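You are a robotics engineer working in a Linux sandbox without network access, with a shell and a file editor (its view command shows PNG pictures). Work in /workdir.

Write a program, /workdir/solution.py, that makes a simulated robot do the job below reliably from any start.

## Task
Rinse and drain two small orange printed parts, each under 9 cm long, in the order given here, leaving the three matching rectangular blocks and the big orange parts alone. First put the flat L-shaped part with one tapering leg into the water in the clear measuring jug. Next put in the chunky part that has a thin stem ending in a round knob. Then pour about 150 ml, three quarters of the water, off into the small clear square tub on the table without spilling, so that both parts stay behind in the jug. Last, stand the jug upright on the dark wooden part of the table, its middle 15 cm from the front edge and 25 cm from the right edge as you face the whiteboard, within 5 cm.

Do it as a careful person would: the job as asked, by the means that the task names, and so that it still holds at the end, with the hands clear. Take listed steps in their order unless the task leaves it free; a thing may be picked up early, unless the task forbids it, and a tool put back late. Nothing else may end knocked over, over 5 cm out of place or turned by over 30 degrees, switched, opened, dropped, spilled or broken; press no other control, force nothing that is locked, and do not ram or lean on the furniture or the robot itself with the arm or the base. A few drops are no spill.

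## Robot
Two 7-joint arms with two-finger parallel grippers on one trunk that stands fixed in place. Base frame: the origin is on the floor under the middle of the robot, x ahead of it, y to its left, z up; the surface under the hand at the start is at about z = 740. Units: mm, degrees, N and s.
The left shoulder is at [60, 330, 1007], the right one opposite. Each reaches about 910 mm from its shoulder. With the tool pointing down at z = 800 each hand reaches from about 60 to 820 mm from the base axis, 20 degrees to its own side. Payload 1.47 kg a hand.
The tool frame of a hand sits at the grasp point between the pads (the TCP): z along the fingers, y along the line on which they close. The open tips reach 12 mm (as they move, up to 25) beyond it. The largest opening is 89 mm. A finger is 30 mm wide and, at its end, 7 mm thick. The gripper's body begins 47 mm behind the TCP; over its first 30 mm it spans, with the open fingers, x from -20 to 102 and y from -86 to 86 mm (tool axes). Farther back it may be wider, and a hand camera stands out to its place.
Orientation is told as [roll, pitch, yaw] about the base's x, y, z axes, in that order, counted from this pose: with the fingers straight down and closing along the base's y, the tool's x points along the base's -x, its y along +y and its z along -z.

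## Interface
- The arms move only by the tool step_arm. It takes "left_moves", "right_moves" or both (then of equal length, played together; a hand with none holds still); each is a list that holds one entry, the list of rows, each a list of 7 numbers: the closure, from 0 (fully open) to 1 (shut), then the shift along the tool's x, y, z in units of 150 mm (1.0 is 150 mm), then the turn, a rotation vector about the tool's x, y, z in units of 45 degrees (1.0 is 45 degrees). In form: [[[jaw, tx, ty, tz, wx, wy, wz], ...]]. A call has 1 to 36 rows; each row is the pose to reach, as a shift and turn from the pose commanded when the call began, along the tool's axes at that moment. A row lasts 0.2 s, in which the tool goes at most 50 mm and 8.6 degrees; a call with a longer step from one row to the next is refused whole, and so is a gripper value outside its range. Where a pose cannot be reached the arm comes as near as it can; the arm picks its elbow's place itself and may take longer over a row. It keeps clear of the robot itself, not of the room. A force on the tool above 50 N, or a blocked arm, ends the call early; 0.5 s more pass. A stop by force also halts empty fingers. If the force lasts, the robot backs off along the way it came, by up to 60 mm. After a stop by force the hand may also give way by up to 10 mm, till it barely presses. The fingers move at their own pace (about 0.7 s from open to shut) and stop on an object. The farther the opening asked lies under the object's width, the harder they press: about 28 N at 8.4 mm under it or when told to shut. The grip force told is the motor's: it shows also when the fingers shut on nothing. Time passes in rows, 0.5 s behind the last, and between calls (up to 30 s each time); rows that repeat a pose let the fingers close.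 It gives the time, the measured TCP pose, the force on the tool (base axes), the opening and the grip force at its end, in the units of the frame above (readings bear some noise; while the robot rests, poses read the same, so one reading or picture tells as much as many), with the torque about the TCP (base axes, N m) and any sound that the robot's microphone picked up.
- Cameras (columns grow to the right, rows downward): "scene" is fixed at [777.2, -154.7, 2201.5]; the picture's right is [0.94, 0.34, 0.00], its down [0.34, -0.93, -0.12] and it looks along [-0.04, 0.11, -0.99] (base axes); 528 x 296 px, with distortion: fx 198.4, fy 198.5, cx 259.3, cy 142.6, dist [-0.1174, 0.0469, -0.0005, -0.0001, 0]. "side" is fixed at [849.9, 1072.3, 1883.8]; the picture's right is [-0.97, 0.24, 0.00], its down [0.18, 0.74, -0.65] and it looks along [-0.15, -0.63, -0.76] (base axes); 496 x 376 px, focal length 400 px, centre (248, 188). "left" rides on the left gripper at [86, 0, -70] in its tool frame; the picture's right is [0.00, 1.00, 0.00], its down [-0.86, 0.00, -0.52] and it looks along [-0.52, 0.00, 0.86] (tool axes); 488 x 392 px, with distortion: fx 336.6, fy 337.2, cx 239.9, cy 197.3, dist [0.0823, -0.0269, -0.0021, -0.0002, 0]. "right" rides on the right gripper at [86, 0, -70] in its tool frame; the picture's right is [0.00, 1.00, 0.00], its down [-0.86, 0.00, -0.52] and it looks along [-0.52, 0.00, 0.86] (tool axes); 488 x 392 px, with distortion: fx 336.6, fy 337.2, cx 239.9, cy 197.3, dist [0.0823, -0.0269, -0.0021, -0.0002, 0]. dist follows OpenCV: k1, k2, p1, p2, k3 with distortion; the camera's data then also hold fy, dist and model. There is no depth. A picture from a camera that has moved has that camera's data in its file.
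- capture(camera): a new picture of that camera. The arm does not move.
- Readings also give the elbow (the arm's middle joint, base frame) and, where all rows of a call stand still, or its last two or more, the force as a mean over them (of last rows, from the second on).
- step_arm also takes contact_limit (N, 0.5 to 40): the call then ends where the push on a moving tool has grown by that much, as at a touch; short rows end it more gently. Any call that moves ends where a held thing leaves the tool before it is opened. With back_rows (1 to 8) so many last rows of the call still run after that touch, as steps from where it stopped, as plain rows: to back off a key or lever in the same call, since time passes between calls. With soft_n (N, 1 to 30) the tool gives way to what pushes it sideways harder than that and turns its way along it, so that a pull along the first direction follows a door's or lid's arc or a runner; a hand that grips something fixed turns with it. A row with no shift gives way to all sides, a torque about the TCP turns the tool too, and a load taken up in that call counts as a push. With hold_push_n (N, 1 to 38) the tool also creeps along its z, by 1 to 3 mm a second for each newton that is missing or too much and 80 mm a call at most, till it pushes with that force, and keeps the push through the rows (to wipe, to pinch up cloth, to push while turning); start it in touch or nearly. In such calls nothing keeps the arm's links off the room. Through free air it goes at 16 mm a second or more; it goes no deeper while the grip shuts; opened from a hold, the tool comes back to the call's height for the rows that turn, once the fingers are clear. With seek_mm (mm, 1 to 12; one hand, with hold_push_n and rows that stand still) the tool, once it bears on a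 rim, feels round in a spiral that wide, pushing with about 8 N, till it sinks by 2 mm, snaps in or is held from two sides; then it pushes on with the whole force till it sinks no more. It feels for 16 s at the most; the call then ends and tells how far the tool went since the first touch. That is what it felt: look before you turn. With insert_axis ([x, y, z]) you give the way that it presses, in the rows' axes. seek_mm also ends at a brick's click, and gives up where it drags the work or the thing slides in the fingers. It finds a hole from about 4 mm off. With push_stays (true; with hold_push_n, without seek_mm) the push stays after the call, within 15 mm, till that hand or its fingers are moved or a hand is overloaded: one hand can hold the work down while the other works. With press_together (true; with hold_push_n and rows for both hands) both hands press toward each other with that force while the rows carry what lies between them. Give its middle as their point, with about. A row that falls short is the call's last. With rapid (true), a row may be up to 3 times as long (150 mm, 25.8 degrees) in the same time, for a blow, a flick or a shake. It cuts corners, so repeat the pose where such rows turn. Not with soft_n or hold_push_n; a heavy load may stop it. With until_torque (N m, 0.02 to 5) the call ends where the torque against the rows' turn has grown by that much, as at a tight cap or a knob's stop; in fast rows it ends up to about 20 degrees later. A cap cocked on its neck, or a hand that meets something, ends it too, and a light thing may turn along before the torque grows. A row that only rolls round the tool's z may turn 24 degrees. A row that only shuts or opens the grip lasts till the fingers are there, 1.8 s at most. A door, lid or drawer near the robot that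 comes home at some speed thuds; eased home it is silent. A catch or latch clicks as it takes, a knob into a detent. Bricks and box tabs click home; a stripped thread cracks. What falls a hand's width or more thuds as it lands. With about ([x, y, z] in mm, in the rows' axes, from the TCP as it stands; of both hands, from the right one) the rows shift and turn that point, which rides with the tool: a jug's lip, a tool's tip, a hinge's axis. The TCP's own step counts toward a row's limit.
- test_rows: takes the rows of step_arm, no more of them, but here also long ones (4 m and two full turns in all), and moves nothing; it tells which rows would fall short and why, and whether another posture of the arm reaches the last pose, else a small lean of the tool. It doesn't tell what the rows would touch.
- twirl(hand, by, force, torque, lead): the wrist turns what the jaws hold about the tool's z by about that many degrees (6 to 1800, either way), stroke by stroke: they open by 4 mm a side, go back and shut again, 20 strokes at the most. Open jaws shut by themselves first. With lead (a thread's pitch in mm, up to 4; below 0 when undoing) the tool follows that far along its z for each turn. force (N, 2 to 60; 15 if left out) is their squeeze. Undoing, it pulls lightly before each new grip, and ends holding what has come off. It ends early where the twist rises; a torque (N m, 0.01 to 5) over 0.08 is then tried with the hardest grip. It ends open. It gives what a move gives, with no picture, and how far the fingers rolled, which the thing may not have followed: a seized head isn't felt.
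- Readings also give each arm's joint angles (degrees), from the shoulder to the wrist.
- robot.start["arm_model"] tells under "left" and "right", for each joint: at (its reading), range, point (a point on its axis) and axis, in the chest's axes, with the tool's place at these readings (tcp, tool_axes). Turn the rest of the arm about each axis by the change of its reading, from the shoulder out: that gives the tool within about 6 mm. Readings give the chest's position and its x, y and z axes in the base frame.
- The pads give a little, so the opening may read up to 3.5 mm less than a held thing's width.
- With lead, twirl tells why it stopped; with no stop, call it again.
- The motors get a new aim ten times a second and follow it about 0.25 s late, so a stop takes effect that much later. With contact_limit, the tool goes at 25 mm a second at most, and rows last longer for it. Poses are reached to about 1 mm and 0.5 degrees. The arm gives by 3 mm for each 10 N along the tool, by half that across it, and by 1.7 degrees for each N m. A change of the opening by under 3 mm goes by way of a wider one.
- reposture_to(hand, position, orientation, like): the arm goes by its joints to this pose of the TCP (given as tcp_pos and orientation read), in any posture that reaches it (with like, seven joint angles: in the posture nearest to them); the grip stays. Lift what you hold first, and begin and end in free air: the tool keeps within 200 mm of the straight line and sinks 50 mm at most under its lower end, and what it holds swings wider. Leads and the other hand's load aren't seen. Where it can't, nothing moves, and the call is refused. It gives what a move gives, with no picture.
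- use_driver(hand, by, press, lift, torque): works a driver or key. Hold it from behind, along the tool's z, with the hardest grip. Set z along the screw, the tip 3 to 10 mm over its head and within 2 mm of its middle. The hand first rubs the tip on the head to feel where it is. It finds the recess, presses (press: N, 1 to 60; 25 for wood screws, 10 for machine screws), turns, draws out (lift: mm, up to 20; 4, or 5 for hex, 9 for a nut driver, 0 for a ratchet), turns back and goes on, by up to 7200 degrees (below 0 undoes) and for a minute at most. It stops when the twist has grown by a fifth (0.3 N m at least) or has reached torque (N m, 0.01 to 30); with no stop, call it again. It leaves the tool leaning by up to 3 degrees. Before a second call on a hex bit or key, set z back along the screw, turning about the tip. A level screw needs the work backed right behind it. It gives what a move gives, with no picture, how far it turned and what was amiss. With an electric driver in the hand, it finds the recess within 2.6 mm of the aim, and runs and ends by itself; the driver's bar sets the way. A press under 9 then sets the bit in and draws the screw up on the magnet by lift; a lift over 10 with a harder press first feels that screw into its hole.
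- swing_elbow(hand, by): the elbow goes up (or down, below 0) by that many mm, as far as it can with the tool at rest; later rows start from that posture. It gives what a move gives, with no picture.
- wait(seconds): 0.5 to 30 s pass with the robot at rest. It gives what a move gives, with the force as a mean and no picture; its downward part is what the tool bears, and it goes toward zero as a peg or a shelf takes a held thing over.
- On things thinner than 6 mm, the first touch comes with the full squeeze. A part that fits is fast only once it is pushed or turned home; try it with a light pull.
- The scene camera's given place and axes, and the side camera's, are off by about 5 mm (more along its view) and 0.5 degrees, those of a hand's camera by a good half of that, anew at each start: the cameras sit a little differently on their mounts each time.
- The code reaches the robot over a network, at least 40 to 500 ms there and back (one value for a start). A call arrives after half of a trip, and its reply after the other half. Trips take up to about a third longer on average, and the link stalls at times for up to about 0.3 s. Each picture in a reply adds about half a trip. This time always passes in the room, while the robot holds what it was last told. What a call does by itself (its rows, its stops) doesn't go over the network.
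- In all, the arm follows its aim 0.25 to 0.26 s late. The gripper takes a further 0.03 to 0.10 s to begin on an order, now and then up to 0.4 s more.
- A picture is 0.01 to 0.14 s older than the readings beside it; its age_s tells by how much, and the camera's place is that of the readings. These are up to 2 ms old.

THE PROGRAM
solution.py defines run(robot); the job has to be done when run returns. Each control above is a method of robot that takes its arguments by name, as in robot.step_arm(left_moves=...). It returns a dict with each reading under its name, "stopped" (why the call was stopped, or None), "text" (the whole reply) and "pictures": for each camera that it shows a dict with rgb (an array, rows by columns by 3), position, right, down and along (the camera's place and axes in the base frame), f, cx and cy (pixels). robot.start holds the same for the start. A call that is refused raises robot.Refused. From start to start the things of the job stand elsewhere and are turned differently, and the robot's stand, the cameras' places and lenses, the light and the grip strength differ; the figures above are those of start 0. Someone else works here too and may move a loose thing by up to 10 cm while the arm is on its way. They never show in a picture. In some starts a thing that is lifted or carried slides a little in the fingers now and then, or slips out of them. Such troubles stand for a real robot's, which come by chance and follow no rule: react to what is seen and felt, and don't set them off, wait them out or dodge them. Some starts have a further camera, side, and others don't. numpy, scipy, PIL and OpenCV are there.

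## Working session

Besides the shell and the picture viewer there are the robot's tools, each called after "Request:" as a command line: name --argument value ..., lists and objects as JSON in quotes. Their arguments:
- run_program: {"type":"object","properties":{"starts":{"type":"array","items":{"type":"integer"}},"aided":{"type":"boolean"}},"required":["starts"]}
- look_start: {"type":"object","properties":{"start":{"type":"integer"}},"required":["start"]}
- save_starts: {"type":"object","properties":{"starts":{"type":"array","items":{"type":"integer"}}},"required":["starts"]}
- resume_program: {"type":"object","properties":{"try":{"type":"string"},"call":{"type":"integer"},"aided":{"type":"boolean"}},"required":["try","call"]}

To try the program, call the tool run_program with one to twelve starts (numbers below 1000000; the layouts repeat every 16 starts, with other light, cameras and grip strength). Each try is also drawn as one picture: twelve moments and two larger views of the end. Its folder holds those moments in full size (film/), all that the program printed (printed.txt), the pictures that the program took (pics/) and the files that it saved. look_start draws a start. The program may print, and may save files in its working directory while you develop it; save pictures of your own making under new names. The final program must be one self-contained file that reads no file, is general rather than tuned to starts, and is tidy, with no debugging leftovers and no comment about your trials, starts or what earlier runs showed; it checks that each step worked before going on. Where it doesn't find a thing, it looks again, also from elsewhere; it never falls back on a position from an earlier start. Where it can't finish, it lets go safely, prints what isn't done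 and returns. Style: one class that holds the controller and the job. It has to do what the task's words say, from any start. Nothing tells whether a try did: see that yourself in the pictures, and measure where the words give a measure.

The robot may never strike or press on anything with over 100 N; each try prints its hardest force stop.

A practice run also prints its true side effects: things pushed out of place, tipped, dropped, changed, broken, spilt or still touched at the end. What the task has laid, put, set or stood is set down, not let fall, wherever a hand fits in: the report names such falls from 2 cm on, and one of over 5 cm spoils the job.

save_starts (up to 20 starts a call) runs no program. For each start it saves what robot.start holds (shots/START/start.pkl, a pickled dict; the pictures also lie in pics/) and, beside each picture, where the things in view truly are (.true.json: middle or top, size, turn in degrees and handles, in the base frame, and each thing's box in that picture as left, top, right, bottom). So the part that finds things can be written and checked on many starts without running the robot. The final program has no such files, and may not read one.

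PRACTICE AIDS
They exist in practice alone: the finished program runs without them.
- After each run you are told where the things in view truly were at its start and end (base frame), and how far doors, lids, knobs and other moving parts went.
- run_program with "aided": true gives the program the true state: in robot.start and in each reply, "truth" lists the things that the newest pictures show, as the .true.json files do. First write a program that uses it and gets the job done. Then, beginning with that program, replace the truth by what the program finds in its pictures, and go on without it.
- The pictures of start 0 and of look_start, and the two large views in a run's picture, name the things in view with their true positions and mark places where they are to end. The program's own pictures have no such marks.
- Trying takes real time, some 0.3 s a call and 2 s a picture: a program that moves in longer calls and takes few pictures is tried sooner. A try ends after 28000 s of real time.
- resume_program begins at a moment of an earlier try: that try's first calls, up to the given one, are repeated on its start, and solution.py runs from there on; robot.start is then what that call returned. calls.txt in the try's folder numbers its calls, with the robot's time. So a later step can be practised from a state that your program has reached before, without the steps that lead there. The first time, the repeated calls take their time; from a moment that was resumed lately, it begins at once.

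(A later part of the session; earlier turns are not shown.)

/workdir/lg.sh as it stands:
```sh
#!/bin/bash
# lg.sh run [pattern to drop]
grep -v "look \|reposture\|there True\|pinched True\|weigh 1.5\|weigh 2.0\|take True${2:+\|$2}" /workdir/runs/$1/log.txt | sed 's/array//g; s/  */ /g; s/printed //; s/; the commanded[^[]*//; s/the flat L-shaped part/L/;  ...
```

```bash
cd /workdir && for s in 38 24 35; do echo == $s; ./lg.sh 024_start$s "locate\|watchers\|pinch plan\|find \|TRUTH pivot\|TRUTH gripper" | cut -c1-170; done
```

```text
== 38
88/119 release [ 434. -206. 860.] 24.7 [0.2, -0.2, 0.4]
92/124 TRUTH gripper finger [430.0, -214.0, 839.0] -28.0 -> [434.0, -216.0, 768.0] -34.0 1
141/215 TRUTH pivot arm [832.0, -274.0, 753.0] 11.0 -> [758.0, -249.0, 753.0] 5.0 0
142/217 release [ 815. -298. 770.] 0.0 [1.0, 0.2, -1.0]
147/222 pinched False 88.3
207/326 release [ 445. -219. 861.] 17.9 [0.0, -1.5, -1.2]
211/332 TRUTH pivot arm [421.0, -207.0, 834.0] 90.0 -> [440.0, -212.0, 781.0] 96.0 25
213/336 TRUTH gripper finger [432.0, -219.0, 763.0] -48.0 -> [427.0, -224.0, 767.0] -45.0 24
228/361 goal [ 389. -366.]
240/387 hold ('right', ([-69., 0., 124.]), ([ -3., -17., 6., 140., 11., 57., 86.])) 9s
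281/495 grip True (-71 145 9) slide 23 support 0.81 tilt 36.0 true 36
295/588 grip False (-77 153 15) slide 47 support 0.79 tilt 40.8 true 40
295/588 poured False 0 ml
304/649 grip False (-77 157 13) slide 48 support 0.74 tilt 33.8 true 34
318/753 grip False (-78 156 20) slide 63 support 0.83 tilt 6.4 true 6
324/793 STOP right [ 405. -147. 915.] [0.0, 0.1, -2.5] w 21.9 21.9  7 (right hand): the force on the tool changed by as much as was asked[]
324/793 lowered True [ 432. -217. 757.]
324/797 leave ([426.0, -205.0, 821.0], 8)
325/808 TRUTH measuring jug [426.0, -205.0, 821.0] 110.0 -> [423.0, -198.0, 812.0] 110.0 0
338/842 hold ('right', ([-72., 0., 125.]), ([ 35., -8., 4., 132., -15., 62., -63.])) 7s
377/941 grip True (-74 128 18) slide 10 support 0.73 tilt 37.5 true 37
387/1020 grip True (-75 132 19) slide 18 support 0.80 tilt 36.5 true 36
397/1078 tip az -71 -> 50.0 True [ 36. 13. 20. 106. 28. 46. -72.]
417/1133 weigh 20.0 3.95 tool [352. 193. 981.] 21.3 [-0.01, 0.0, 0.03]
417/1146 grip True (-74 130 19) slide 17 support 0.76 tilt 49.8 true 49
431/1239 tip az -71 -> 68.0 True [ 25. 8. 22. 117. 59. 47. -102.]
446/1387 weigh 12.0 3.20 tool [365. 159. 987.] 21.3 [-0.12, -0.01, -0.02]
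446/1394 grip True (-75 130 19) slide 17 support 0.75 tilt 67.8 true 67
453/1447 tip az -71 -> 72.0 True [ 23. 8. 22. 118. 64. 50. -107.]
469/1550 weigh 12.0 2.65 tool [369. 152. 988.] 21.3 [-0.11, -0.06, -0.01]
469/1556 grip True (-75 130 19) slide 16 support 0.73 tilt 72.0 true 72
475/1593 tip az -71 -> 73.9 True [ 22. 8. 22. 118. 67. 51. -110.]
490/1654 weigh 12.0 2.44 tool [370. 148. 991.] 21.3 [-0.08, -0.05, -0.02]
496/1680 tip az -71 -> 35.0 True [ 44. 20. 18. 86. 7. 64. -52.]
496/1680 poured True 154 ml
503/1709 grip True (-75 131 20) slide 18 support 0.81 tilt 35.3 true 34
515/1747 grip True (-74 130 19) slide 17 support 0.84 tilt 0.2 true 0
520/1756 STOP right [ 414. -303. 871.] [-0.4, -0.5, -2.6] w 21.3 21.3  14 (right hand): the force on the tool changed by as much as was asked[]
520/1756 lowered True [ 387. -373. 741.]
520/1758 leave ([391.0, -363.0, 813.0], 1)
== 24
63/92 WIDTH 24.4 23.4
75/113 release [ 430. -125. 861.] 23.4 [-0.3, 0.1, -0.2]
78/116 TRUTH gripper finger [423.0, -140.0, 841.0] -60.0 -> [422.0, -138.0, 768.0] -56.0 2
129/206 WIDTH 47.7 46.2
133/211 STOP right [ 766. -140. 1010.] [0.1, -0.1, -0.2] w 46.2 0.1  8 (right hand): the held thing left the tool['heard: thud']
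133/211 release [ 766. -140. 1010.] 0.1 [0.1, -0.1, -0.2]
190/306 WIDTH 46.3 45.3
202/332 release [ 431. -123. 862.] 45.3 [-1.2, -0.3, -0.6]
206/337 TRUTH gripper finger [422.0, -138.0, 768.0] -56.0 -> [426.0, -144.0, 764.0] -61.0 21
206/337 TRUTH pivot arm [437.0, -123.0, 830.0] -91.0 -> [441.0, -107.0, 775.0] -83.0 20
223/370 goal [ 379. -261.]
233/395 hold ('right', ([-76., 0., 126.]), ([ 49., -1., 7., 126., -26., 66., -59.])) 8s
276/501 grip True (-79 129 31) slide 20 support 0.63 tilt 40.7 true 40
286/579 grip True (-79 129 31) slide 19 support 0.79 tilt 35.3 true 35
295/649 tip az -72 -> 50.0 True [ 62. 15. -7. 100. 20. 56. -63.]
316/700 weigh 20.0 4.00 tool [355. 184. 983.] 21.6 [-0.01, -0.01, -0.02]
316/716 grip True (-79 130 31) slide 19 support 0.77 tilt 49.4 true 49
332/819 tip az -72 -> 68.0 True [ 54. 6. -6. 114. 45. 48. -88.]
347/1003 weigh 12.0 3.22 tool [367. 148. 990.] 21.6 [-0.08, -0.03, 0.01]
347/1010 grip True (-79 128 31) slide 18 support 0.74 tilt 68.1 true 68
354/1085 tip az -72 -> 72.0 True [ 52. 5. -6. 116. 51. 50. -93.]
369/1226 weigh 12.0 2.72 tool [369. 139. 992.] 21.6 [-0.08, -0.04, -0.03]
369/1234 grip True (-80 124 33) slide 21 support 0.73 tilt 74.1 true 72
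375/1267 tip az -72 -> 74.2 True [ 52. 5. -6. 116. 51. 50. -93.]
390/1301 weigh 12.0 2.73 tool [370. 138. 994.] 21.6 [-0.1, -0.05, -0.01]
390/1306 grip True (-80 124 33) slide 21 support 0.72 tilt 74.2 true 72
396/1328 tip az -72 -> 76.5 True [ 51. 4. -7. 117. 54. 51. -96.]
411/1414 weigh 12.0 2.62 tool [371. 133. 996.] 21.6 [-0.13, -0.07, -0.02]
411/1420 grip True (-78 128 31) slide 18 support 0.74 tilt 74.3 true 74
417/1440 tip az -72 -> 77.5 True [ 50. 4. -7. 119. 59. 51. -102.]
432/1508 weigh 12.0 2.38 tool [374. 126. 996.] 21.6 [-0.08, -0.03, -0.01]
439/1541 tip az -72 -> 35.0 True [ 65. 25. -6. 76. 6. 77. -50.]
439/1541 poured True 165 ml
445/1569 grip False (-86 134 39) slide 47 support 0.79 tilt 42.9 true 42
456/1613 grip False (-83 133 38) slide 43 support 0.77 tilt 1.1 true 1
462/1626 STOP right [ 408. -191. 872.] [0.0, 0.2, -1.4] w 21.6 21.6  15 (right hand): the force on the tool changed by as much as was asked[]
462/1626 lowered True [ 376. -269. 739.]
462/1627 leave ([379.0, -262.0, 813.0], 0)
== 35
76/118 release [ 528. -118. 861.] 24.3 [0.0, 0.2, 0.2]
80/121 TRUTH gripper finger [541.0, -110.0, 839.0] 92.0 -> [542.0, -110.0, 768.0] 91.0 1
158/258 release [ 531. -111. 860.] 45.8 [-1.0, -0.9, 0.4]
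162/264 TRUTH gripper finger [542.0, -110.0, 768.0] 91.0 -> [546.0, -125.0, 768.0] 82.0 22
162/264 TRUTH pivot arm [531.0, -116.0, 830.0] 180.0 -> [518.0, -106.0, 779.0] -170.0 46
183/295 goal [ 477. -273.]
194/323 hold ('right', ([-69., 0., 124.]), ([ 22., 5., -9., 117., 10., 56., 97.])) 9s
233/411 grip True (-71 130 10) slide 12 support 0.79 tilt 37.0 true 37
240/461 grip True (-64 139 5) slide 10 support 0.59 tilt 30.4 true 35
248/516 tip az 151 -> 50.0 True [ 42. 39. 18. 71. -58. 77. 103.]
268/560 weigh 20.0 3.95 tool [576. 113. 978.] 21.6 [0.03, 0.05, 0.02]
268/572 grip True (-65 134 6) slide 7 support 0.53 tilt 50.6 true 54
282/664 tip az 151 -> 68.0 True [ 53. 40. 12. 75. -71. 83. 114.]
298/751 weigh 12.0 2.91 tool [550. 130. 980.] 21.6 [0.07, 0.1, 0.0]
298/758 grip True (-65 135 6) slide 8 support 0.47 tilt 68.0 true 72
304/791 tip az 151 -> 72.0 True [ 56. 41. 11. 75. -73. 86. 116.]
320/896 weigh 12.0 2.61 tool [540. 134. 981.] 21.6 [0.08, 0.12, -0.01]
320/903 grip True (-70 132 8) slide 9 support 0.49 tilt 74.1 true 75
325/940 tip az 151 -> 73.5 True [ 55. 40. 11. 76. -73. 85. 116.]
340/997 weigh 12.0 2.56 tool [540. 133. 986.] 21.6 [0.04, 0.11, 0.01]
340/1005 grip True (-69 124 10) slide 5 support 0.50 tilt 75.2 true 75
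346/1021 tip az 151 -> 74.5 True [ 54. 40. 11. 76. -73. 84. 116.]
361/1071 weigh 12.0 2.54 tool [545. 130. 983.] 21.6 [0.08, 0.1, 0.0]
367/1111 tip az 151 -> 35.0 True [ 35. 44. 22. 52. -40. 83. 84.]
367/1111 poured True 144 ml
372/1148 grip True (-70 128 10) slide 8 support 0.79 tilt 34.8 true 35
384/1202 grip True (-70 127 10) slide 7 support 0.73 tilt 0.5 true 0
392/1217 STOP right [ 533. -303. 868.] [-0.4, -0.1, -1.6] w 21.6 21.6  15 (right hand): the force on the tool changed by as much as was asked[]
392/1217 lowered True [ 471. -269. 742.]
392/1219 leave ([481.0, -274.0, 813.0], 0)
```

```bash
cd /workdir && cat src/a_head.py src/b_cam.py src/b_models.py
```

```text
"""Rinse two printed parts in a measuring jug, pour most of the water off and stand the jug aside.

Lengths are in mm, angles in degrees and forces in N. A pose is a 4 x 4 matrix in the base frame.
"""
import itertools

import cv2
import numpy as np
from scipy.optimize import minimize
from scipy.spatial import ConvexHull
from scipy.spatial.transform import Rotation

# The job.
POUR_ML = 150.0
POUR_TOLERANCE = 20.0
NEWTON_PER_ML = 0.00981
GOAL_FROM_CORNER = (150.0, 250.0, 0.0)

# The room.
TABLE_Z = 740.0
TRAVEL_Z = 1010.0                       # the tool crosses the table at this height or above
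TABLE_AREA = ((200, -700), (1000, 800))
WOOD_AREA = ((240, -600), (660, 700))
UP = np.array([0.0, 0.0, 1.0])

# The hands. Places are in the tool frame.
HANDS = ("left", "right")
ZERO_ORIENTATION = np.diag([-1.0, 1.0, -1.0])
CAMERA_PLACE = np.array([86.0, 0.0, -70.0])
CAMERA_AXES = np.array([[0.0, 1.0, 0.0], [-0.855, 0.0, -0.518], [-0.518, 0.0, 0.855]])
FULL_OPENING = 89.0
TOUCH = 4.0                             # a careful move ends at this force
HAND_BALLS = np.array([[0, 30, 5, 22], [0, -30, 5, 22], [0, 45, -40, 32], [0, -45, -40, 32], [0, 0, -90, 52],
                       [0, 0, -150, 50], [0, 0, -210, 50], [80, 25, -75, 32], [80, -25, -75, 32]], float)

# Views, as the hand, its camera's place and the place on the table that it looks at.
WOOD_VIEWS = (("left", (520, 170, 1340), (420, 150)), ("right", (520, -130, 1340), (420, -110)),
              ("left", (520, 420, 1340), (420, 420)), ("right", (520, -380, 1340), (420, -380)))
BENCH_VIEWS = (("left", (520, 340, 1230), (690, 330)), ("right", (540, -180, 1230), (730, -130)),
               ("left", (620, 130, 1280), (760, 100)), ("left", (560, 560, 1280), (720, 600)),
               ("right", (540, -400, 1280), (720, -400)))
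CORNER_VIEWS = (("right", (470, -500, 1280), (350, -500)), ("right", (450, -680, 1280), (330, -700)),
                ("right", (520, -330, 1280), (400, -320)))
RESTING_VIEWS = {"left": ((430, 560, 1230), (430, 220, TABLE_Z), 20), "right": ((430, -560, 1230), (430, -140, TABLE_Z), -20)}

# The jug, from the middle of its foot, with x toward the spout.
JUG_HEIGHT = 145.0
JUG_LIP = np.array([72.0, 0.0, JUG_HEIGHT])
JUG_MIDDLE = np.array([-7.0, 0.0, 0.0])  # between the middle of its foot and that of its outline
RELEASE_Z = TABLE_Z + 121               # the knuckles stay just over the rim
HANDLE_WIDTH = 21.5
HANDLE_OPENING = 72.0
# Grips on the handle that brace the fingers' edges against the wall, as cost, lean and place.
HANDLE_GRIPS = ((0.0, 8, (-69, 0, 124)), (0.1, 15, (-72, 0, 125)), (0.1, 3, (-67, 0, 124)), (0.3, 25, (-76, 0, 126)))
MOST_SLIDE = 25.0                       # the jug is gripped anew once its lip has moved this far in the hand
LIFT = 140.0
CARRY_TILT = 35.0                       # carried tipped, the jug hangs under the hand and hardly twists the grip
DRY_TILT = 50.0                         # no water leaves the jug yet
FIRST_TILT = 68.0                       # about half of the pour is out
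LIKELY_TILT = 81.0                      # the arm must be able to tip this far
MOST_TILT = 88.0
TUB_HEIGHT = 85.0

LIKENESS = 0.8                          # a patch must be this like a part to be taken for it


def unit(vector):
    vector = np.asarray(vector, float)
    return vector / np.linalg.norm(vector)


def turn(axis, degrees):
    """The pose that only turns, about "x", "y" or "z"."""
    pose = np.eye(4)
    pose[:3, :3] = Rotation.from_euler(axis, degrees, degrees=True).as_matrix()
    return pose


def shift(vector):
    """The pose that only shifts."""
    pose = np.eye(4)
    pose[:len(vector), 3] = vector
    return pose


def standing(x, y, yaw):
    """The pose of a thing that stands on the table."""
    return shift([x, y, TABLE_Z]) @ turn("z", yaw)


def apply(pose, points):
    return np.asarray(points, float) @ pose[:3, :3].T + pose[:3, 3]


def heading(vector):
    return float(np.degrees(np.arctan2(vector[1], vector[0])))


def wrap(degrees):
    return (degrees + 180.0) % 360.0 - 180.0


def apart(a, b):
    """The distance between two poses as seen from above."""
    return float(np.linalg.norm(a[:2, 3] - b[:2, 3]))


def gap(a, b):
    """The distance and the angle between two poses."""
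    cosine = (np.trace(a[:3, :3].T @ b[:3, :3]) - 1) / 2
    return float(np.linalg.norm(a[:3, 3] - b[:3, 3])), float(np.degrees(np.arccos(np.clip(cosine, -1, 1))))


def blend(a, b, share):
    """The pose that share of the straight way from a to b."""
    twist = Rotation.from_matrix(a[:3, :3].T @ b[:3, :3]).as_rotvec()
    pose = shift(a[:3, 3] + share * (b[:3, 3] - a[:3, 3]))
    pose[:3, :3] = a[:3, :3] @ Rotation.from_rotvec(share * twist).as_matrix()
    return pose


def around(pose, reach):
    """The corners of a square of the table round a pose."""
    return pose[:2, 3] - reach, pose[:2, 3] + reach


def tool_pose(place, azimuth, lean=0.0):
    """Fingers down, then leaned toward the azimuth, with the hand camera on that side."""
    return shift(place) @ turn("z", azimuth) @ turn("y", -lean) @ turn("x", 180)


def viewing_pose(eye, target, azimuth):
    """The tool pose whose camera looks from eye at target, the picture's top toward the azimuth."""
    along = unit(np.subtract(target, eye))
    right = unit(np.cross(along, turn("z", azimuth)[:3, 0]))
    pose = np.eye(4)
    pose[:3, :3] = Rotation.from_matrix(np.column_stack([right, np.cross(along, right), along]) @ CAMERA_AXES).as_matrix()
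    pose[:3, 3] = eye - pose[:3, :3] @ CAMERA_PLACE
    return pose


def beneath(jug):
    """The pose in which the jug would stand under one in which it is carried."""
    return standing(*jug[:2, 3], heading(jug[:3, 1]) - 90)


def lifted(jug):
    """The pose in which the jug is carried, over one in which it stands."""
    return shift(LIFT * UP) @ jug @ turn("y", CARRY_TILT)


def slide(a, b):
    """How far the jug's lip moves in the hand between two grips."""
    return float(np.linalg.norm(apply(np.linalg.inv(a), JUG_LIP) - apply(np.linalg.inv(b), JUG_LIP)))


def pouring_pose(tub, azimuth, tilt):
    """The jug tipped toward the azimuth, its lip over the tub and as low as its wall allows."""
    height = np.interp(tilt, [35, 45, 55, 62, 75], [128, 62, 42, 33, 28])
    over = shift(tub[:3, 3] + UP * (TUB_HEIGHT + height)) @ turn("z", azimuth)
    return over @ shift([-8, 0, 0]) @ turn("y", tilt) @ shift(-JUG_LIP)


def carrying_path(start, end, swing, steps=8):
    """Jug poses from start to end, turning by swing about the vertical."""
    unturned = shift(end[:3, 3]) @ turn("z", -swing) @ shift(-end[:3, 3]) @ end
    path = []
    for share in np.linspace(0, 1, steps + 1):
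        pose = blend(start, unturned, share)
        pose[:3, :3] = turn("z", share * swing)[:3, :3] @ pose[:3, :3]
        path.append(pose)
    return path


def project(picture, points):
    """Pixels of points in the base frame."""
    axes = np.array([picture["right"], picture["down"], picture["along"]])
    local = (np.asarray(points, float) - picture["position"]) @ axes.T
    depth = np.maximum(local[..., 2], 1e-3)
    x, y = np.clip(local[..., 0] / depth, -1.5, 1.5), np.clip(local[..., 1] / depth, -1.2, 1.2)
    k1, k2, p1, p2, k3 = picture.get("dist", np.zeros(5))
    r = x * x + y * y
    radial = 1 + r * (k1 + r * (k2 + r * k3))
    u = x * radial + 2 * p1 * x * y + p2 * (r + 2 * x * x)
    v = y * radial + p1 * (r + 2 * y * y) + 2 * p2 * x * y
    return np.stack([u * picture["f"] + picture["cx"], v * picture.get("fy", picture["f"]) + picture["cy"]], -1)


def on_level(picture, pixel, height):
    """The point at a height that a pixel shows."""
    lens = np.array([[picture["f"], 0, picture["cx"]], [0, picture.get("fy", picture["f"]), picture["cy"]], [0, 0, 1]])
    x, y = cv2.undistortPoints(np.array([[pixel]], float), lens, np.array(picture.get("dist", np.zeros(5))))[0, 0]
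    ray = x * np.array(picture["right"]) + y * np.array(picture["down"]) + picture["along"]
    return picture["position"] + ray * (height - picture["position"][2]) / ray[2]


def rounded(x, y, half_x, half_y, radius, steps=4):
    """The outline of a rectangle with round corners."""
    angles = np.radians(np.arange(4)[:, None] * 90 + np.linspace(0, 90, steps))
    signs = np.array([[1, 1], [-1, 1], [-1, -1], [1, -1]])[:, None]
    arcs = radius * np.stack([np.cos(angles), np.sin(angles)], -1)
    return ([x, y] + signs * [half_x - radius, half_y - radius] + arcs).reshape(-1, 2)


def disc(x, y, radius, steps=10):
    return rounded(x, y, radius, radius, radius, steps)


def solid(*levels):
    """The corners of a convex body from pairs of a height and an outline."""
    return np.concatenate([np.column_stack([outline, np.full(len(outline), z)]) for z, outline in levels])


def printed_part(name, *prisms):
    """A part made of prisms, each an outline and a height, about its centre of mass."""
    bodies, skin, masses, centres = [], [], [], []
    for outline, height in prisms:
        outline = np.array(outline, float)
        moments = cv2.moments(outline.astype(np.float32))
        masses.append(moments["m00"] * height)
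        centres.append([moments["m10"] / moments["m00"], moments["m01"] / moments["m00"], height / 2])
        bodies.append(solid((0, outline), (height, outline)))
        ring = np.concatenate([np.linspace(a, b, int(np.linalg.norm(b - a) / 2) + 1, endpoint=False)
                               for a, b in zip(outline, np.roll(outline, -1, 0))])
        skin.append(solid(*((z, ring) for z in np.linspace(0, height, int(height / 4) + 2))))
    centre = np.average(centres, 0, masses)
    bodies = [body - centre for body in bodies]
    return {"name": name, "bodies": bodies, "skin": np.concatenate(skin) - centre,
            "rests": resting_poses(np.concatenate(bodies))}


def resting_poses(corners):
    """The poses in which a body lies firmly on the plane z = 0, the one on its base first."""
    poses = []
    for *down, offset in sorted(ConvexHull(corners).equations.tolist(), key=lambda face: face[2]):
        pose = shift(-offset * UP)
        pose[:3, :3] = Rotation.align_vectors([-UP], [down])[0].as_matrix()
        placed = apply(pose, corners)
        foot = cv2.convexHull(placed[placed[:, 2] < 0.3, :2].astype(np.float32))
        if cv2.pointPolygonTest(foot, (0, 0), True) > 1.5 and all(pose[2, :3] @ known[2, :3] < 0.98 for known in poses):
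            poses.append(pose)
    return poses


def rest_of(part, pose):
    """The resting pose of a part that has the same side down as a pose."""
    return max(part["rests"], key=lambda rest: rest[2, :3] @ pose[2, :3])


def pinches(points):
    """Firm pinches of a part that lies on z = 0 round the origin, as cost, tool pose, width and opening."""
    found = []
    for azimuth, lean in itertools.product(range(0, 360, 3), (0, 20, 40, 55)):
        level = points @ turn("z", azimuth)[:3, :3]
        for offset in range(-32, 33, 4):
            tips = turn("z", azimuth) @ tool_pose([offset, 0, 3.5 + 15 * np.sin(np.radians(lean))], 0, lean)
            x, _, z = ((points - tips[:3, 3]) @ tips[:3, :3]).T
            between, beside = level[(z < -1.5) & (np.abs(x) < 13)], level[(z < -1.5) & (np.abs(x) < 20), 1]
            if len(between) < 40 or np.ptp(beside) > 72:
                continue
            low, high = between[:, 1].min(), between[:, 1].max()
            first, second = between[between[:, 1] < low + 1.3, ::2], between[between[:, 1] > high - 1.3, ::2]
            facing = np.minimum(first.max(0), second.max(0)) - np.maximum(first.min(0), second.min(0))
            if facing.min() < 2:
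                continue
            cost = (0.6 * (1 - np.minimum(facing / 11, 1).prod()) + abs(offset) / 70 + (lean / 92) ** 2
                    + ((high - low) / 82) ** 4 + 0.08 * max(0, np.ptp(beside) - (high - low) - 2))
            finger_reach = np.sqrt(55 ** 2 - ((high - low) / 2 - 9) ** 2) - 30
            opening = min(FULL_OPENING, np.ptp(beside) + 22)
            found.append((cost, tips @ shift([0, -(low + high) / 2, -finger_reach]), high - low, opening))
    distinct = []
    for pinch in sorted(found, key=lambda pinch: pinch[0]):
        if pinch[0] < 1.4 and all(d > 14 or angle > 16 for d, angle in (gap(pinch[1], kept[1]) for kept in distinct)):
            distinct.append(pinch)
    return distinct


JUG = {"name": "the jug",
       "bodies": [solid((0, disc(0, 0, 50)), (JUG_HEIGHT, disc(0, 0, 60))),
                  solid((75, [(55, 0)]), (JUG_HEIGHT, [(45, 39), (45, -39), (69, 10), (69, -10), JUG_LIP[:2]])),
                  solid((124, rounded(-75, 0, 23, 10.8, 1)), (136, rounded(-71, 0, 19, 10.8, 1))),
                  solid((30, rounded(-93, 0, 5, 10.6, 3)), (124, rounded(-93, 0, 5, 10.8, 3)))],
       "search yaws": (0,), "fit yaws": range(0, 360, 5)}
TUB = {"name": "the tub",
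       "bodies": [solid((0, rounded(0, 0, 28.5, 28.5, 10)), (TUB_HEIGHT, rounded(0, 0, 38, 38, 15)))],
       "search yaws": (0, 30, 60), "fit yaws": range(0, 90, 10)}
PARTS = (printed_part("the flat L-shaped part",
                      ([(-33, 16), (-33, 23), (-22.5, 29), (31.5, 3), (33.5, -10), (5.5, -12.5), (-27.7, 9.7)], 15),
                      ([(33.5, -10), (11.8, -34), (2.7, -30), (1.8, -27), (5.5, -11), (30, -8)], 15)),
         printed_part("the chunky part with the knob",
                      (rounded(0, -24, 22.8, 8.7, 4), 25.5), (rounded(12, 2, 9.2, 30, 8.7), 11), (disc(12, 22, 7.5, 4), 18)))
```

```bash
cd /workdir && cat src/b_see.py src/c_motion.py
```

```text
def sample(image, pixels, outside=0.0):
    """The image's values at an array of pixels."""
    places = pixels.reshape(-1, pixels.shape[-2], 2).astype(np.float32)
    return cv2.remap(image, places, None, cv2.INTER_LINEAR, borderValue=outside).reshape(pixels.shape[:-1])


def flatten(picture, image, pose, half, step):
    """A square of the image laid on the xy plane of a pose, with rows along x and columns along y."""
    span = np.arange(-half, half + step / 2, step)
    x, y = np.meshgrid(span, span, indexing="ij")
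    return sample(image, project(picture, apply(pose, np.stack([x, y, 0 * x], -1))))


def log_colours(picture, blur):
    return np.log(cv2.GaussianBlur(picture["rgb"].astype(np.float32), (0, 0), blur) + 6)


def climb(score, sizes):
    """The values near zero at which a score is highest, and that score."""
    simplex = np.vstack([np.zeros(len(sizes)), np.diag(sizes)])
    found = minimize(lambda values: -score(values), simplex[0], method="Nelder-Mead",
                     options=dict(initial_simplex=simplex, xatol=0.15, fatol=1e-3, maxfev=100 * len(sizes)))
    return found.x, -found.fun


def nudge(pose, values):
    """The pose shifted in x and y and turned about the vertical."""
    return shift(pose[:3, 3] + [values[0], values[1], 0]) @ turn("z", values[2]) @ shift(-pose[:3, 3]) @ pose


def find_corner(picture):
    """The contrast and the pose of the table's front right corner: the floor is redder than the dark wood."""
    colours = log_colours(picture, 1.0)
    redness = colours[..., 0] - colours[..., 2]
    centre = on_level(picture, (picture["cx"], picture["cy"]), TABLE_Z)

    def mean(flat, x0, x1, y0, y1):
        box = cv2.blur(flat, ((y1 - y0) // 2, (x1 - x0) // 2), anchor=(0, 0), borderType=cv2.BORDER_CONSTANT)
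        return np.roll(box, (-x0 // 2, -y0 // 2), (0, 1))

    found = []
    for yaw in np.arange(-12, 12.1, 1.0):
        frame = standing(*centre[:2], yaw)
        flat = flatten(picture, redness, frame, 330, 2.0)
        seen = mean(flatten(picture, np.ones_like(redness), frame, 330, 2.0), -24, 160, -20, 34) > 0.99
        side = np.clip(mean(flat, 0, 6, -6, 0) - mean(flat, 0, 6, 0, 6), -0.4, 0.4)
        front = np.clip(mean(flat, -10, 0, 0, 4) - mean(flat, 0, 10, 0, 4), -0.4, 0.4)
        side, front, beyond = mean(side, 0, 220, 0, 2), mean(front, 0, 2, 4, 34), mean(side, -26, -8, 0, 2)
        contrast = seen * (np.minimum(side, 1.5 * front - np.abs(beyond)) + side)
        cell = np.unravel_index(np.argmax(contrast), contrast.shape)
        found.append((contrast[cell], frame @ shift(2.0 * np.array(cell) - 331)))
    return max(found, key=lambda match: match[0])


def silhouette(picture, bodies, pose, spacing):
    """Points on the outline of joined convex bodies, and the outline's outward normals in the picture."""
    placed = [apply(pose, body) for body in bodies]
    pixels = [project(picture, body).astype(np.float32) for body in placed]
    hulls = [cv2.convexHull(flat, returnPoints=False)[:, 0] for flat in pixels]
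    points, normals = [], []
    for n, (body, flat, hull) in enumerate(zip(placed, pixels, hulls)):
        loop = np.r_[hull, hull[0]]
        sides = np.diff(flat[loop], axis=0)
        lengths = np.linalg.norm(sides, axis=1) + 1e-6
        ends, count = np.r_[0, np.cumsum(lengths)], int(lengths.sum() / spacing) + 1
        at = np.interp((np.arange(count) + 0.5) / count * ends[-1], ends, np.arange(len(loop)))
        side, share = at.astype(int), at[:, None] % 1
        on_hull = body[loop[side]] * (1 - share) + body[loop[side + 1]] * share
        outward = sides[side][:, ::-1] * [1, -1] / lengths[side, None]
        probes = project(picture, on_hull) + 1.5 * outward
        free = np.ones(len(at), bool)
        for other in set(range(len(bodies))) - {n}:
            corners = pixels[other][hulls[other]]
            edges, to_probe = np.roll(corners, -1, 0) - corners, probes[:, None] - corners
            free &= (edges[:, 0] * to_probe[..., 1] - edges[:, 1] * to_probe[..., 0]).min(1) < 0
        points.append(on_hull[free])
        normals.append(outward[free])
    return np.concatenate(points), np.concatenate(normals)


def softened(picture, figure, place, blur):
    """The figure blurred by about so many mm at a place, and that blur in pixels."""
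    pixels = float(np.clip(blur * picture["f"] / np.linalg.norm(place - picture["position"]), 0.8, 6))
    return cv2.GaussianBlur(figure, (0, 0), pixels), pixels


def edge_support(picture, figure, blur, points, normals):
    """The share of an outline at which the figure is brighter inside than outside."""
    pixels = project(picture, points)
    step = sample(figure, pixels - 1.4 * blur * normals, np.nan) - sample(figure, pixels + 1.4 * blur * normals, np.nan)
    return np.maximum(np.nan_to_num(step / (np.abs(step) + 0.15)), -0.2).mean(-1)


def fit_outline(picture, figure, bodies, pose, blurs=(3.0, 1.2), sizes=(1.3, 1.3, 2)):
    """Fits the outline of bodies to the figure. Gives the support and the pose."""
    for blur in blurs:
        soft, pixels = softened(picture, figure, apply(pose, bodies[0].mean(0)), blur)
        values, support = climb(lambda values: edge_support(
            picture, soft, pixels, *silhouette(picture, bodies, nudge(pose, values), 2.5 * pixels)), blur * np.array(sizes))
        pose = nudge(pose, values)
    return support, pose


def search_outline(picture, figure, bodies, poses, places):
    """Tries each pose round each place of the table. Gives pairs of support and pose, the best first."""
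    offsets = np.array([(x, y, 0) for x in range(-22, 23, 4) for y in range(-22, 23, 4)], float)
    found = []
    for place in places:
        soft, pixels = softened(picture, figure, apply(standing(*place, 0), bodies[0].mean(0)), 3.0)
        for pose in standing(*place, 0) @ np.array(poses):
            points, normals = silhouette(picture, bodies, pose, 3 * pixels)
            support = edge_support(picture, soft, pixels, points + offsets[:, None], normals)
            found.append((support.max(), shift(offsets[support.argmax()]) @ pose))
    return ranked(found)


def ranked(matches):
    return sorted(matches, key=lambda match: -match[0])


def cheapest(choices):
    return min(choices, key=lambda choice: choice[0])


def places_in(picture, low, high):
    """A grid of table places between two corners, as far as the picture shows them."""
    places = np.array(list(itertools.product(*(np.arange(a + 24, b + 24, 48) for a, b in zip(low, high)))))
    pixels = project(picture, np.column_stack([places, np.full(len(places), TABLE_Z)]))
    return places[np.all((pixels > -10) & (pixels < np.add(picture["rgb"].shape[1::-1], 10)), 1)]


def paleness(picture):
    """A figure in which clear things stand out from the dark wood."""
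    return log_colours(picture, 0.5)[..., 2].copy()


def orange(picture, purity=0.5):
    """A figure that is one on orange plastic, which pales where it is brightly lit, and zero elsewhere."""
    red, green, blue = cv2.GaussianBlur(picture["rgb"].astype(np.float32), (0, 0), 0.6).transpose(2, 0, 1)
    warm = (red - blue > np.minimum(purity * red + 12, 80)) & (red - green > np.minimum(0.3 * red, 42))
    return (warm & (green > 0.24 * red)).astype(np.float32)


def covered_by(picture, bodies, pose, margin=0):
    """Which pixels show convex bodies, or lie within a margin in mm round them."""
    figure = np.zeros(picture["rgb"].shape[:2], np.uint8)
    for body in bodies:
        cv2.fillConvexPoly(figure, cv2.convexHull(project(picture, apply(pose, body)).round().astype(np.int32)), 1)
    size = 2 * round(margin * picture["f"] / np.linalg.norm(pose[:3, 3] - picture["position"])) + 1
    return cv2.dilate(figure, np.ones((size, size), np.uint8)) > 0


def find_vessel(picture, vessel, low, high, expected=()):
    """The best match of an upright vessel between two corners of the table or at expected poses.

    Gives the support and the pose.
    """
    figure, bodies = paleness(picture), vessel["bodies"]
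    poses = [turn("z", yaw) for yaw in vessel["search yaws"]]
    fits = [(0.0, None)] + [fit_outline(picture, figure, bodies, pose) for pose in expected]
    for _, pose in search_outline(picture, figure, bodies[:1], poses, places_in(picture, low, high))[:2]:
        pose = fit_outline(picture, figure, bodies[:1], pose, (2.5,))[1]
        soft, pixels = softened(picture, figure, pose[:3, 3], 2.5)
        turned = [pose @ turn("z", yaw) for yaw in vessel["fit yaws"]]
        supports = [edge_support(picture, soft, pixels, *silhouette(picture, bodies, p, 2 * pixels)) for p in turned]
        fits.append(fit_outline(picture, figure, bodies, turned[np.argmax(supports)]))
    return ranked(fits)[0]


def find_part(picture, part, rests, low, high):
    """Matches of a part between two corners of the table, as pairs of likeness and pose, the best first.

    The likeness is one where both the outline and the area agree fully with an orange patch.
    """
    mask, bodies = orange(picture), part["bodies"]
    places = [place for place in places_in(picture, low, high)
              if flatten(picture, mask, standing(*place, 0) @ shift(10 * UP), 24, 4).mean() > 0.08]
    poses = [turn("z", yaw) @ rest for rest in rests for yaw in range(0, 360, 12)]
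    fits, tried = [], []
    for _, pose in search_outline(picture, 0.3 * mask, bodies, poses, places)[:60]:
        if len(tried) < 4 + len(rests) and all(d > 12 or angle > 30 for d, angle in (gap(pose, p) for p in tried)):
            tried.append(pose)
            support, pose = fit_outline(picture, 0.3 * mask, bodies, pose, (2.0, 1.0), sizes=(1.3, 1.3, 3))
            model, patch = covered_by(picture, bodies, pose), covered_by(picture, bodies, pose, 6) & (mask > 0)
            fits.append((0.8 * support + 0.5 * np.sum(model & patch) / max(1, np.sum(model | patch)), pose))
    return ranked(fits)


def find_grip(picture, tool, grip):
    """Matches the held jug, which may have slid and pivoted from a grip. Gives the support and the present grip."""
    def changed(values):
        return grip @ turn("y", -values[3]) @ shift(-values[:3])

    def support(values, blur):
        points, normals = silhouette(picture, JUG["bodies"], tool @ np.linalg.inv(changed(values)), 2 * blur)
        shown = project(picture, points)[:, 1] < 0.8 * len(picture["rgb"])
        return edge_support(picture, figures[blur], blur, points[shown], normals[shown]) if shown.any() else 0.0

    figures = {blur: cv2.GaussianBlur(paleness(picture), (0, 0), blur) for blur in (5.0, 2.0)}
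    guesses = np.array(list(itertools.product((-8, 0, 8), (0,), (0, 10, 20), range(-12, 46, 3))), float)
    fits = []
    for _, values in ranked((support(guess, 5.0), guess) for guess in guesses)[:3]:
        for blur in figures:
            change, best = climb(lambda change: support(values + change, blur), blur * np.array([0.8, 0.5, 0.8, 0.5]))
            values = values + change
        fits.append((best, changed(values)))
    return ranked(fits)[0]


def clutter_round(picture, part, pose):
    """A figure that is one on the dark and the orange things round a part."""
    grey = cv2.GaussianBlur(picture["rgb"].mean(2).astype(np.float32), (0, 0), 0.8)
    ground = np.percentile(flatten(picture, grey, standing(*pose[:2, 3], 0), 60, 3), 60)
    return np.float32(np.maximum(orange(picture), grey < 0.35 * ground) * ~covered_by(picture, part["bodies"], pose, 3))


def orange_in(picture, vessel, radius):
    """The area in square mm that orange things cover on the water in a vessel."""
    flat = flatten(picture, orange(picture, 0.3), vessel @ shift(35 * UP), radius, 2.0)
    x, y = np.meshgrid(*[np.linspace(-radius, radius, len(flat))] * 2)
    return 4.0 * float(flat[np.hypot(x, y) < radius].sum())
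class JugRinser:
    """The controller of both arms and the job that it does."""

    def __init__(self, robot):
        self.robot = robot
        self.readings = robot.start
        self.models = robot.start["arm_model"]
        self.chest = np.array(robot.start["chest position"], float)
        self.closure = {hand: 0.0 for hand in HANDS}
        self.working = "left"
        self.table_views = itertools.cycle(BENCH_VIEWS + WOOD_VIEWS)
        self.known_pinches = {}
        self.jug = self.tub = None
        self.grip = None                # the pose of the tool on the held jug
        self.first_grip = None          # that pose as it was taken, and as the hand's camera showed it then
        self.jug_has_fallen = False
        self.jug_in_the_way = True
        self.alarms = {"jug": 0, "tub": 0, "grip": 0}
        self.watchers = {}
        self.drained_weight = None
        self.to_pour = POUR_ML

    # ------------------------------------------------------------------ readings

    def pose(self, hand):
        pose = shift(self.readings[hand + "_tcp_pos"])
        angles = self.readings[hand + "_orientation"]
        pose[:3, :3] = Rotation.from_euler("xyz", angles, degrees=True).as_matrix() @ ZERO_ORIENTATION
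        return pose

    def joints(self, hand):
        return np.array(self.readings[hand + "_joint angles"], float)

    def opening(self, hand):
        return self.readings[hand + "_gripper_width"]

    def weigh(self, hand, seconds):
        """The mean downward force on the tool."""
        self.readings = self.robot.wait(seconds=seconds)
        return -self.readings[hand + "_mean force"][2]

    def holds_something(self, hand):
        return self.closure[hand] == 1 and self.opening(hand) > 5

    def from_shoulder(self, hand, pose):
        """The level way from the arm's shoulder to the wrist, for a tool pose."""
        return (apply(pose, [0, 0, -170]) - self.chest - self.models[hand]["point"][0])[:2]

    @staticmethod
    def other(hand):
        return HANDS[hand == "left"]

    # ------------------------------------------------------------------ kinematics

    def forward(self, hand, joints):
        """Tool places, tool axes, joint places and joint axes for rows of joint angles."""
        model, count = self.models[hand], len(joints)
        rotation, offset = np.tile(np.eye(3), (count, 1, 1)), np.tile(self.chest, (count, 1))
        places, axes = np.empty((count, 7, 3)), np.empty((count, 7, 3))
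        for j in range(7):
            axis, point = unit(model["axis"][j]), np.array(model["point"][j])
            places[:, j], axes[:, j] = rotation @ point + offset, rotation @ axis
            cross = np.cross(np.eye(3), axis)
            angle = np.radians(joints[:, j] - model["at"][j])[:, None, None]
            rotation = rotation @ (np.eye(3) + np.sin(angle) * cross + (1 - np.cos(angle)) * (cross @ cross))
            offset = places[:, j] - rotation @ point
        return rotation @ model["tcp"] + offset, rotation @ np.transpose(model["tool_axes"]), places, axes

    def solve(self, hand, poses, joints, rounds, centring=0.0):
        """Brings each row of joint angles to its pose. Gives the angles and their strain."""
        low, high = np.transpose(self.models[hand]["range"])
        for left in range(rounds, -1, -1):
            tcp, tool, places, axes = self.forward(hand, joints)
            twist = Rotation.from_matrix(poses[..., :3, :3] @ tool.transpose(0, 2, 1)).as_rotvec()
            error = np.hstack([(poses[..., :3, 3] - tcp) / 250, twist])
            if left == 0:
                break
            jacobian = np.concatenate([np.cross(axes, tcp[:, None] - places) / 250, axes], 2)
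            inverse = jacobian @ np.linalg.inv(jacobian.transpose(0, 2, 1) @ jacobian + 2e-3 * np.eye(6))
            pull = -centring * (left > 5) * ((2 * joints - low - high) / (high - low)) ** 3
            step = pull + np.einsum("nij,nj->ni", inverse, error - np.einsum("nij,ni->nj", jacobian, pull))
            step /= np.maximum(1, np.abs(step).max(1, keepdims=True) / 0.35)
            joints = np.clip(joints + np.degrees(step), low, high)
        missed = np.linalg.norm(error, axis=1) > 0.012
        return joints, self.strain(hand, joints, places) + 10.0 * missed

    def strain(self, hand, joints, places):
        """How near postures are to a limit or a collision: 0 is at ease, 1 is too near."""
        low, high = np.transpose(self.models[hand]["range"])
        elbow, wrist, flange = places[:, 3], places[:, 5], places[:, 6]
        links = np.stack([elbow, (elbow + wrist) / 2, wrist, flange], 1)
        others = self.forward(self.other(hand), self.joints(self.other(hand))[None])[2][0]
        terms = [(35 - np.minimum(joints - low, high - joints).min(1)) / 27,
                 (62 - joints[:, 3]) / 27, (joints[:, 3] - 138) / 24,
                 (35 - joints[:, 5]) / 75, (np.abs(joints[:, 2]) - 25) / 70,
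                 (1100 - elbow[:, 2]) / 150, (TABLE_Z + 150 - wrist[:, 2]) / 55,
                 (200 - np.linalg.norm(links[..., :2], axis=2).min(1)) / 70,
                 (200 - np.linalg.norm(links[:, :, None] - others[:2], axis=3).min((1, 2))) / 50,
                 (95 - self.clearance(links).min(1)) / 30]
        return np.linalg.norm(np.maximum(terms, 0), ord=4, axis=0)

    def clearance(self, points):
        """How far points are from the vessels that stand on the table."""
        columns = [] if self.tub is None else [(self.tub, 48, TUB_HEIGHT)]
        if self.jug is not None and self.jug_in_the_way:
            columns += [(self.jug, 66, JUG_HEIGHT), (self.jug @ shift([-80, 0, 0]), 22, JUG_HEIGHT)]
        distances = [np.full(points.shape[:-1], 500.0)]
        for foot, radius, height in columns:
            aside = np.linalg.norm(points[..., :2] - foot[:2, 3], axis=-1) - radius
            distances.append(np.hypot(np.maximum(aside, 0), np.maximum(points[..., 2] - TABLE_Z - height, 0)))
        return np.min(distances, 0)

    def postures(self, hand, poses):
        """Several postures for each pose, from spread guesses. Gives angles and strains by pose."""
        sense = np.sign(self.models[hand]["axis"][0][2])
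        seeds = np.array([[0, 15, 0, 100, roll, 60, spin] for roll, spin in
                          ((0, 0), (0, 120), (0, -120), (60, -110), (-60, 110), (60, 60), (-60, -60))], float)
        joints = np.tile(np.vstack([seeds, self.joints(hand)]), (len(poses), 1, 1))
        for rows, pose in zip(joints, poses):
            rows[:-1, 0] = sense * heading(self.from_shoulder(hand, pose))
        joints, strain = self.solve(hand, np.repeat(poses, len(seeds) + 1, 0), joints.reshape(-1, 7), 30, centring=0.2)
        return joints.reshape(len(poses), -1, 7), strain.reshape(len(poses), -1)

    def track(self, hand, joints, paths):
        """Follows one path of poses from each posture. Gives the last angles and the worst strain."""
        worst = np.zeros(len(joints))
        for poses in np.swapaxes(paths, 0, 1):
            joints, strain = self.solve(hand, poses, joints, 5)
            worst = np.maximum(worst, strain)
        return joints, worst

    def easiest(self, options, hands=HANDS):
        """Picks from options that each begin with a cost and a path of tool poses.

        Gives the hand, its posture at the beginning of the path and the option, or None if all are too hard.
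        """
        choices = []
        for hand in hands if options else ():
            paths = np.array([option[1] for option in options])
            joints = self.postures(hand, paths[:, 0])[0]
            each = joints.shape[1]
            joints = joints.reshape(-1, 7)
            strain = self.track(hand, joints, np.repeat(paths, each, 0))[1]
            costs = (np.repeat([option[0] for option in options], each) + strain + 10 * (strain > 1.1)
                     + np.abs(joints - self.joints(hand)).max(1) / 800 + 0.2 * (hand != self.working))
            if costs.min() < 10:
                choices.append((costs.min(), hand, joints[costs.argmin()], options[costs.argmin() // each]))
        return cheapest(choices)[1:] if choices else None
```

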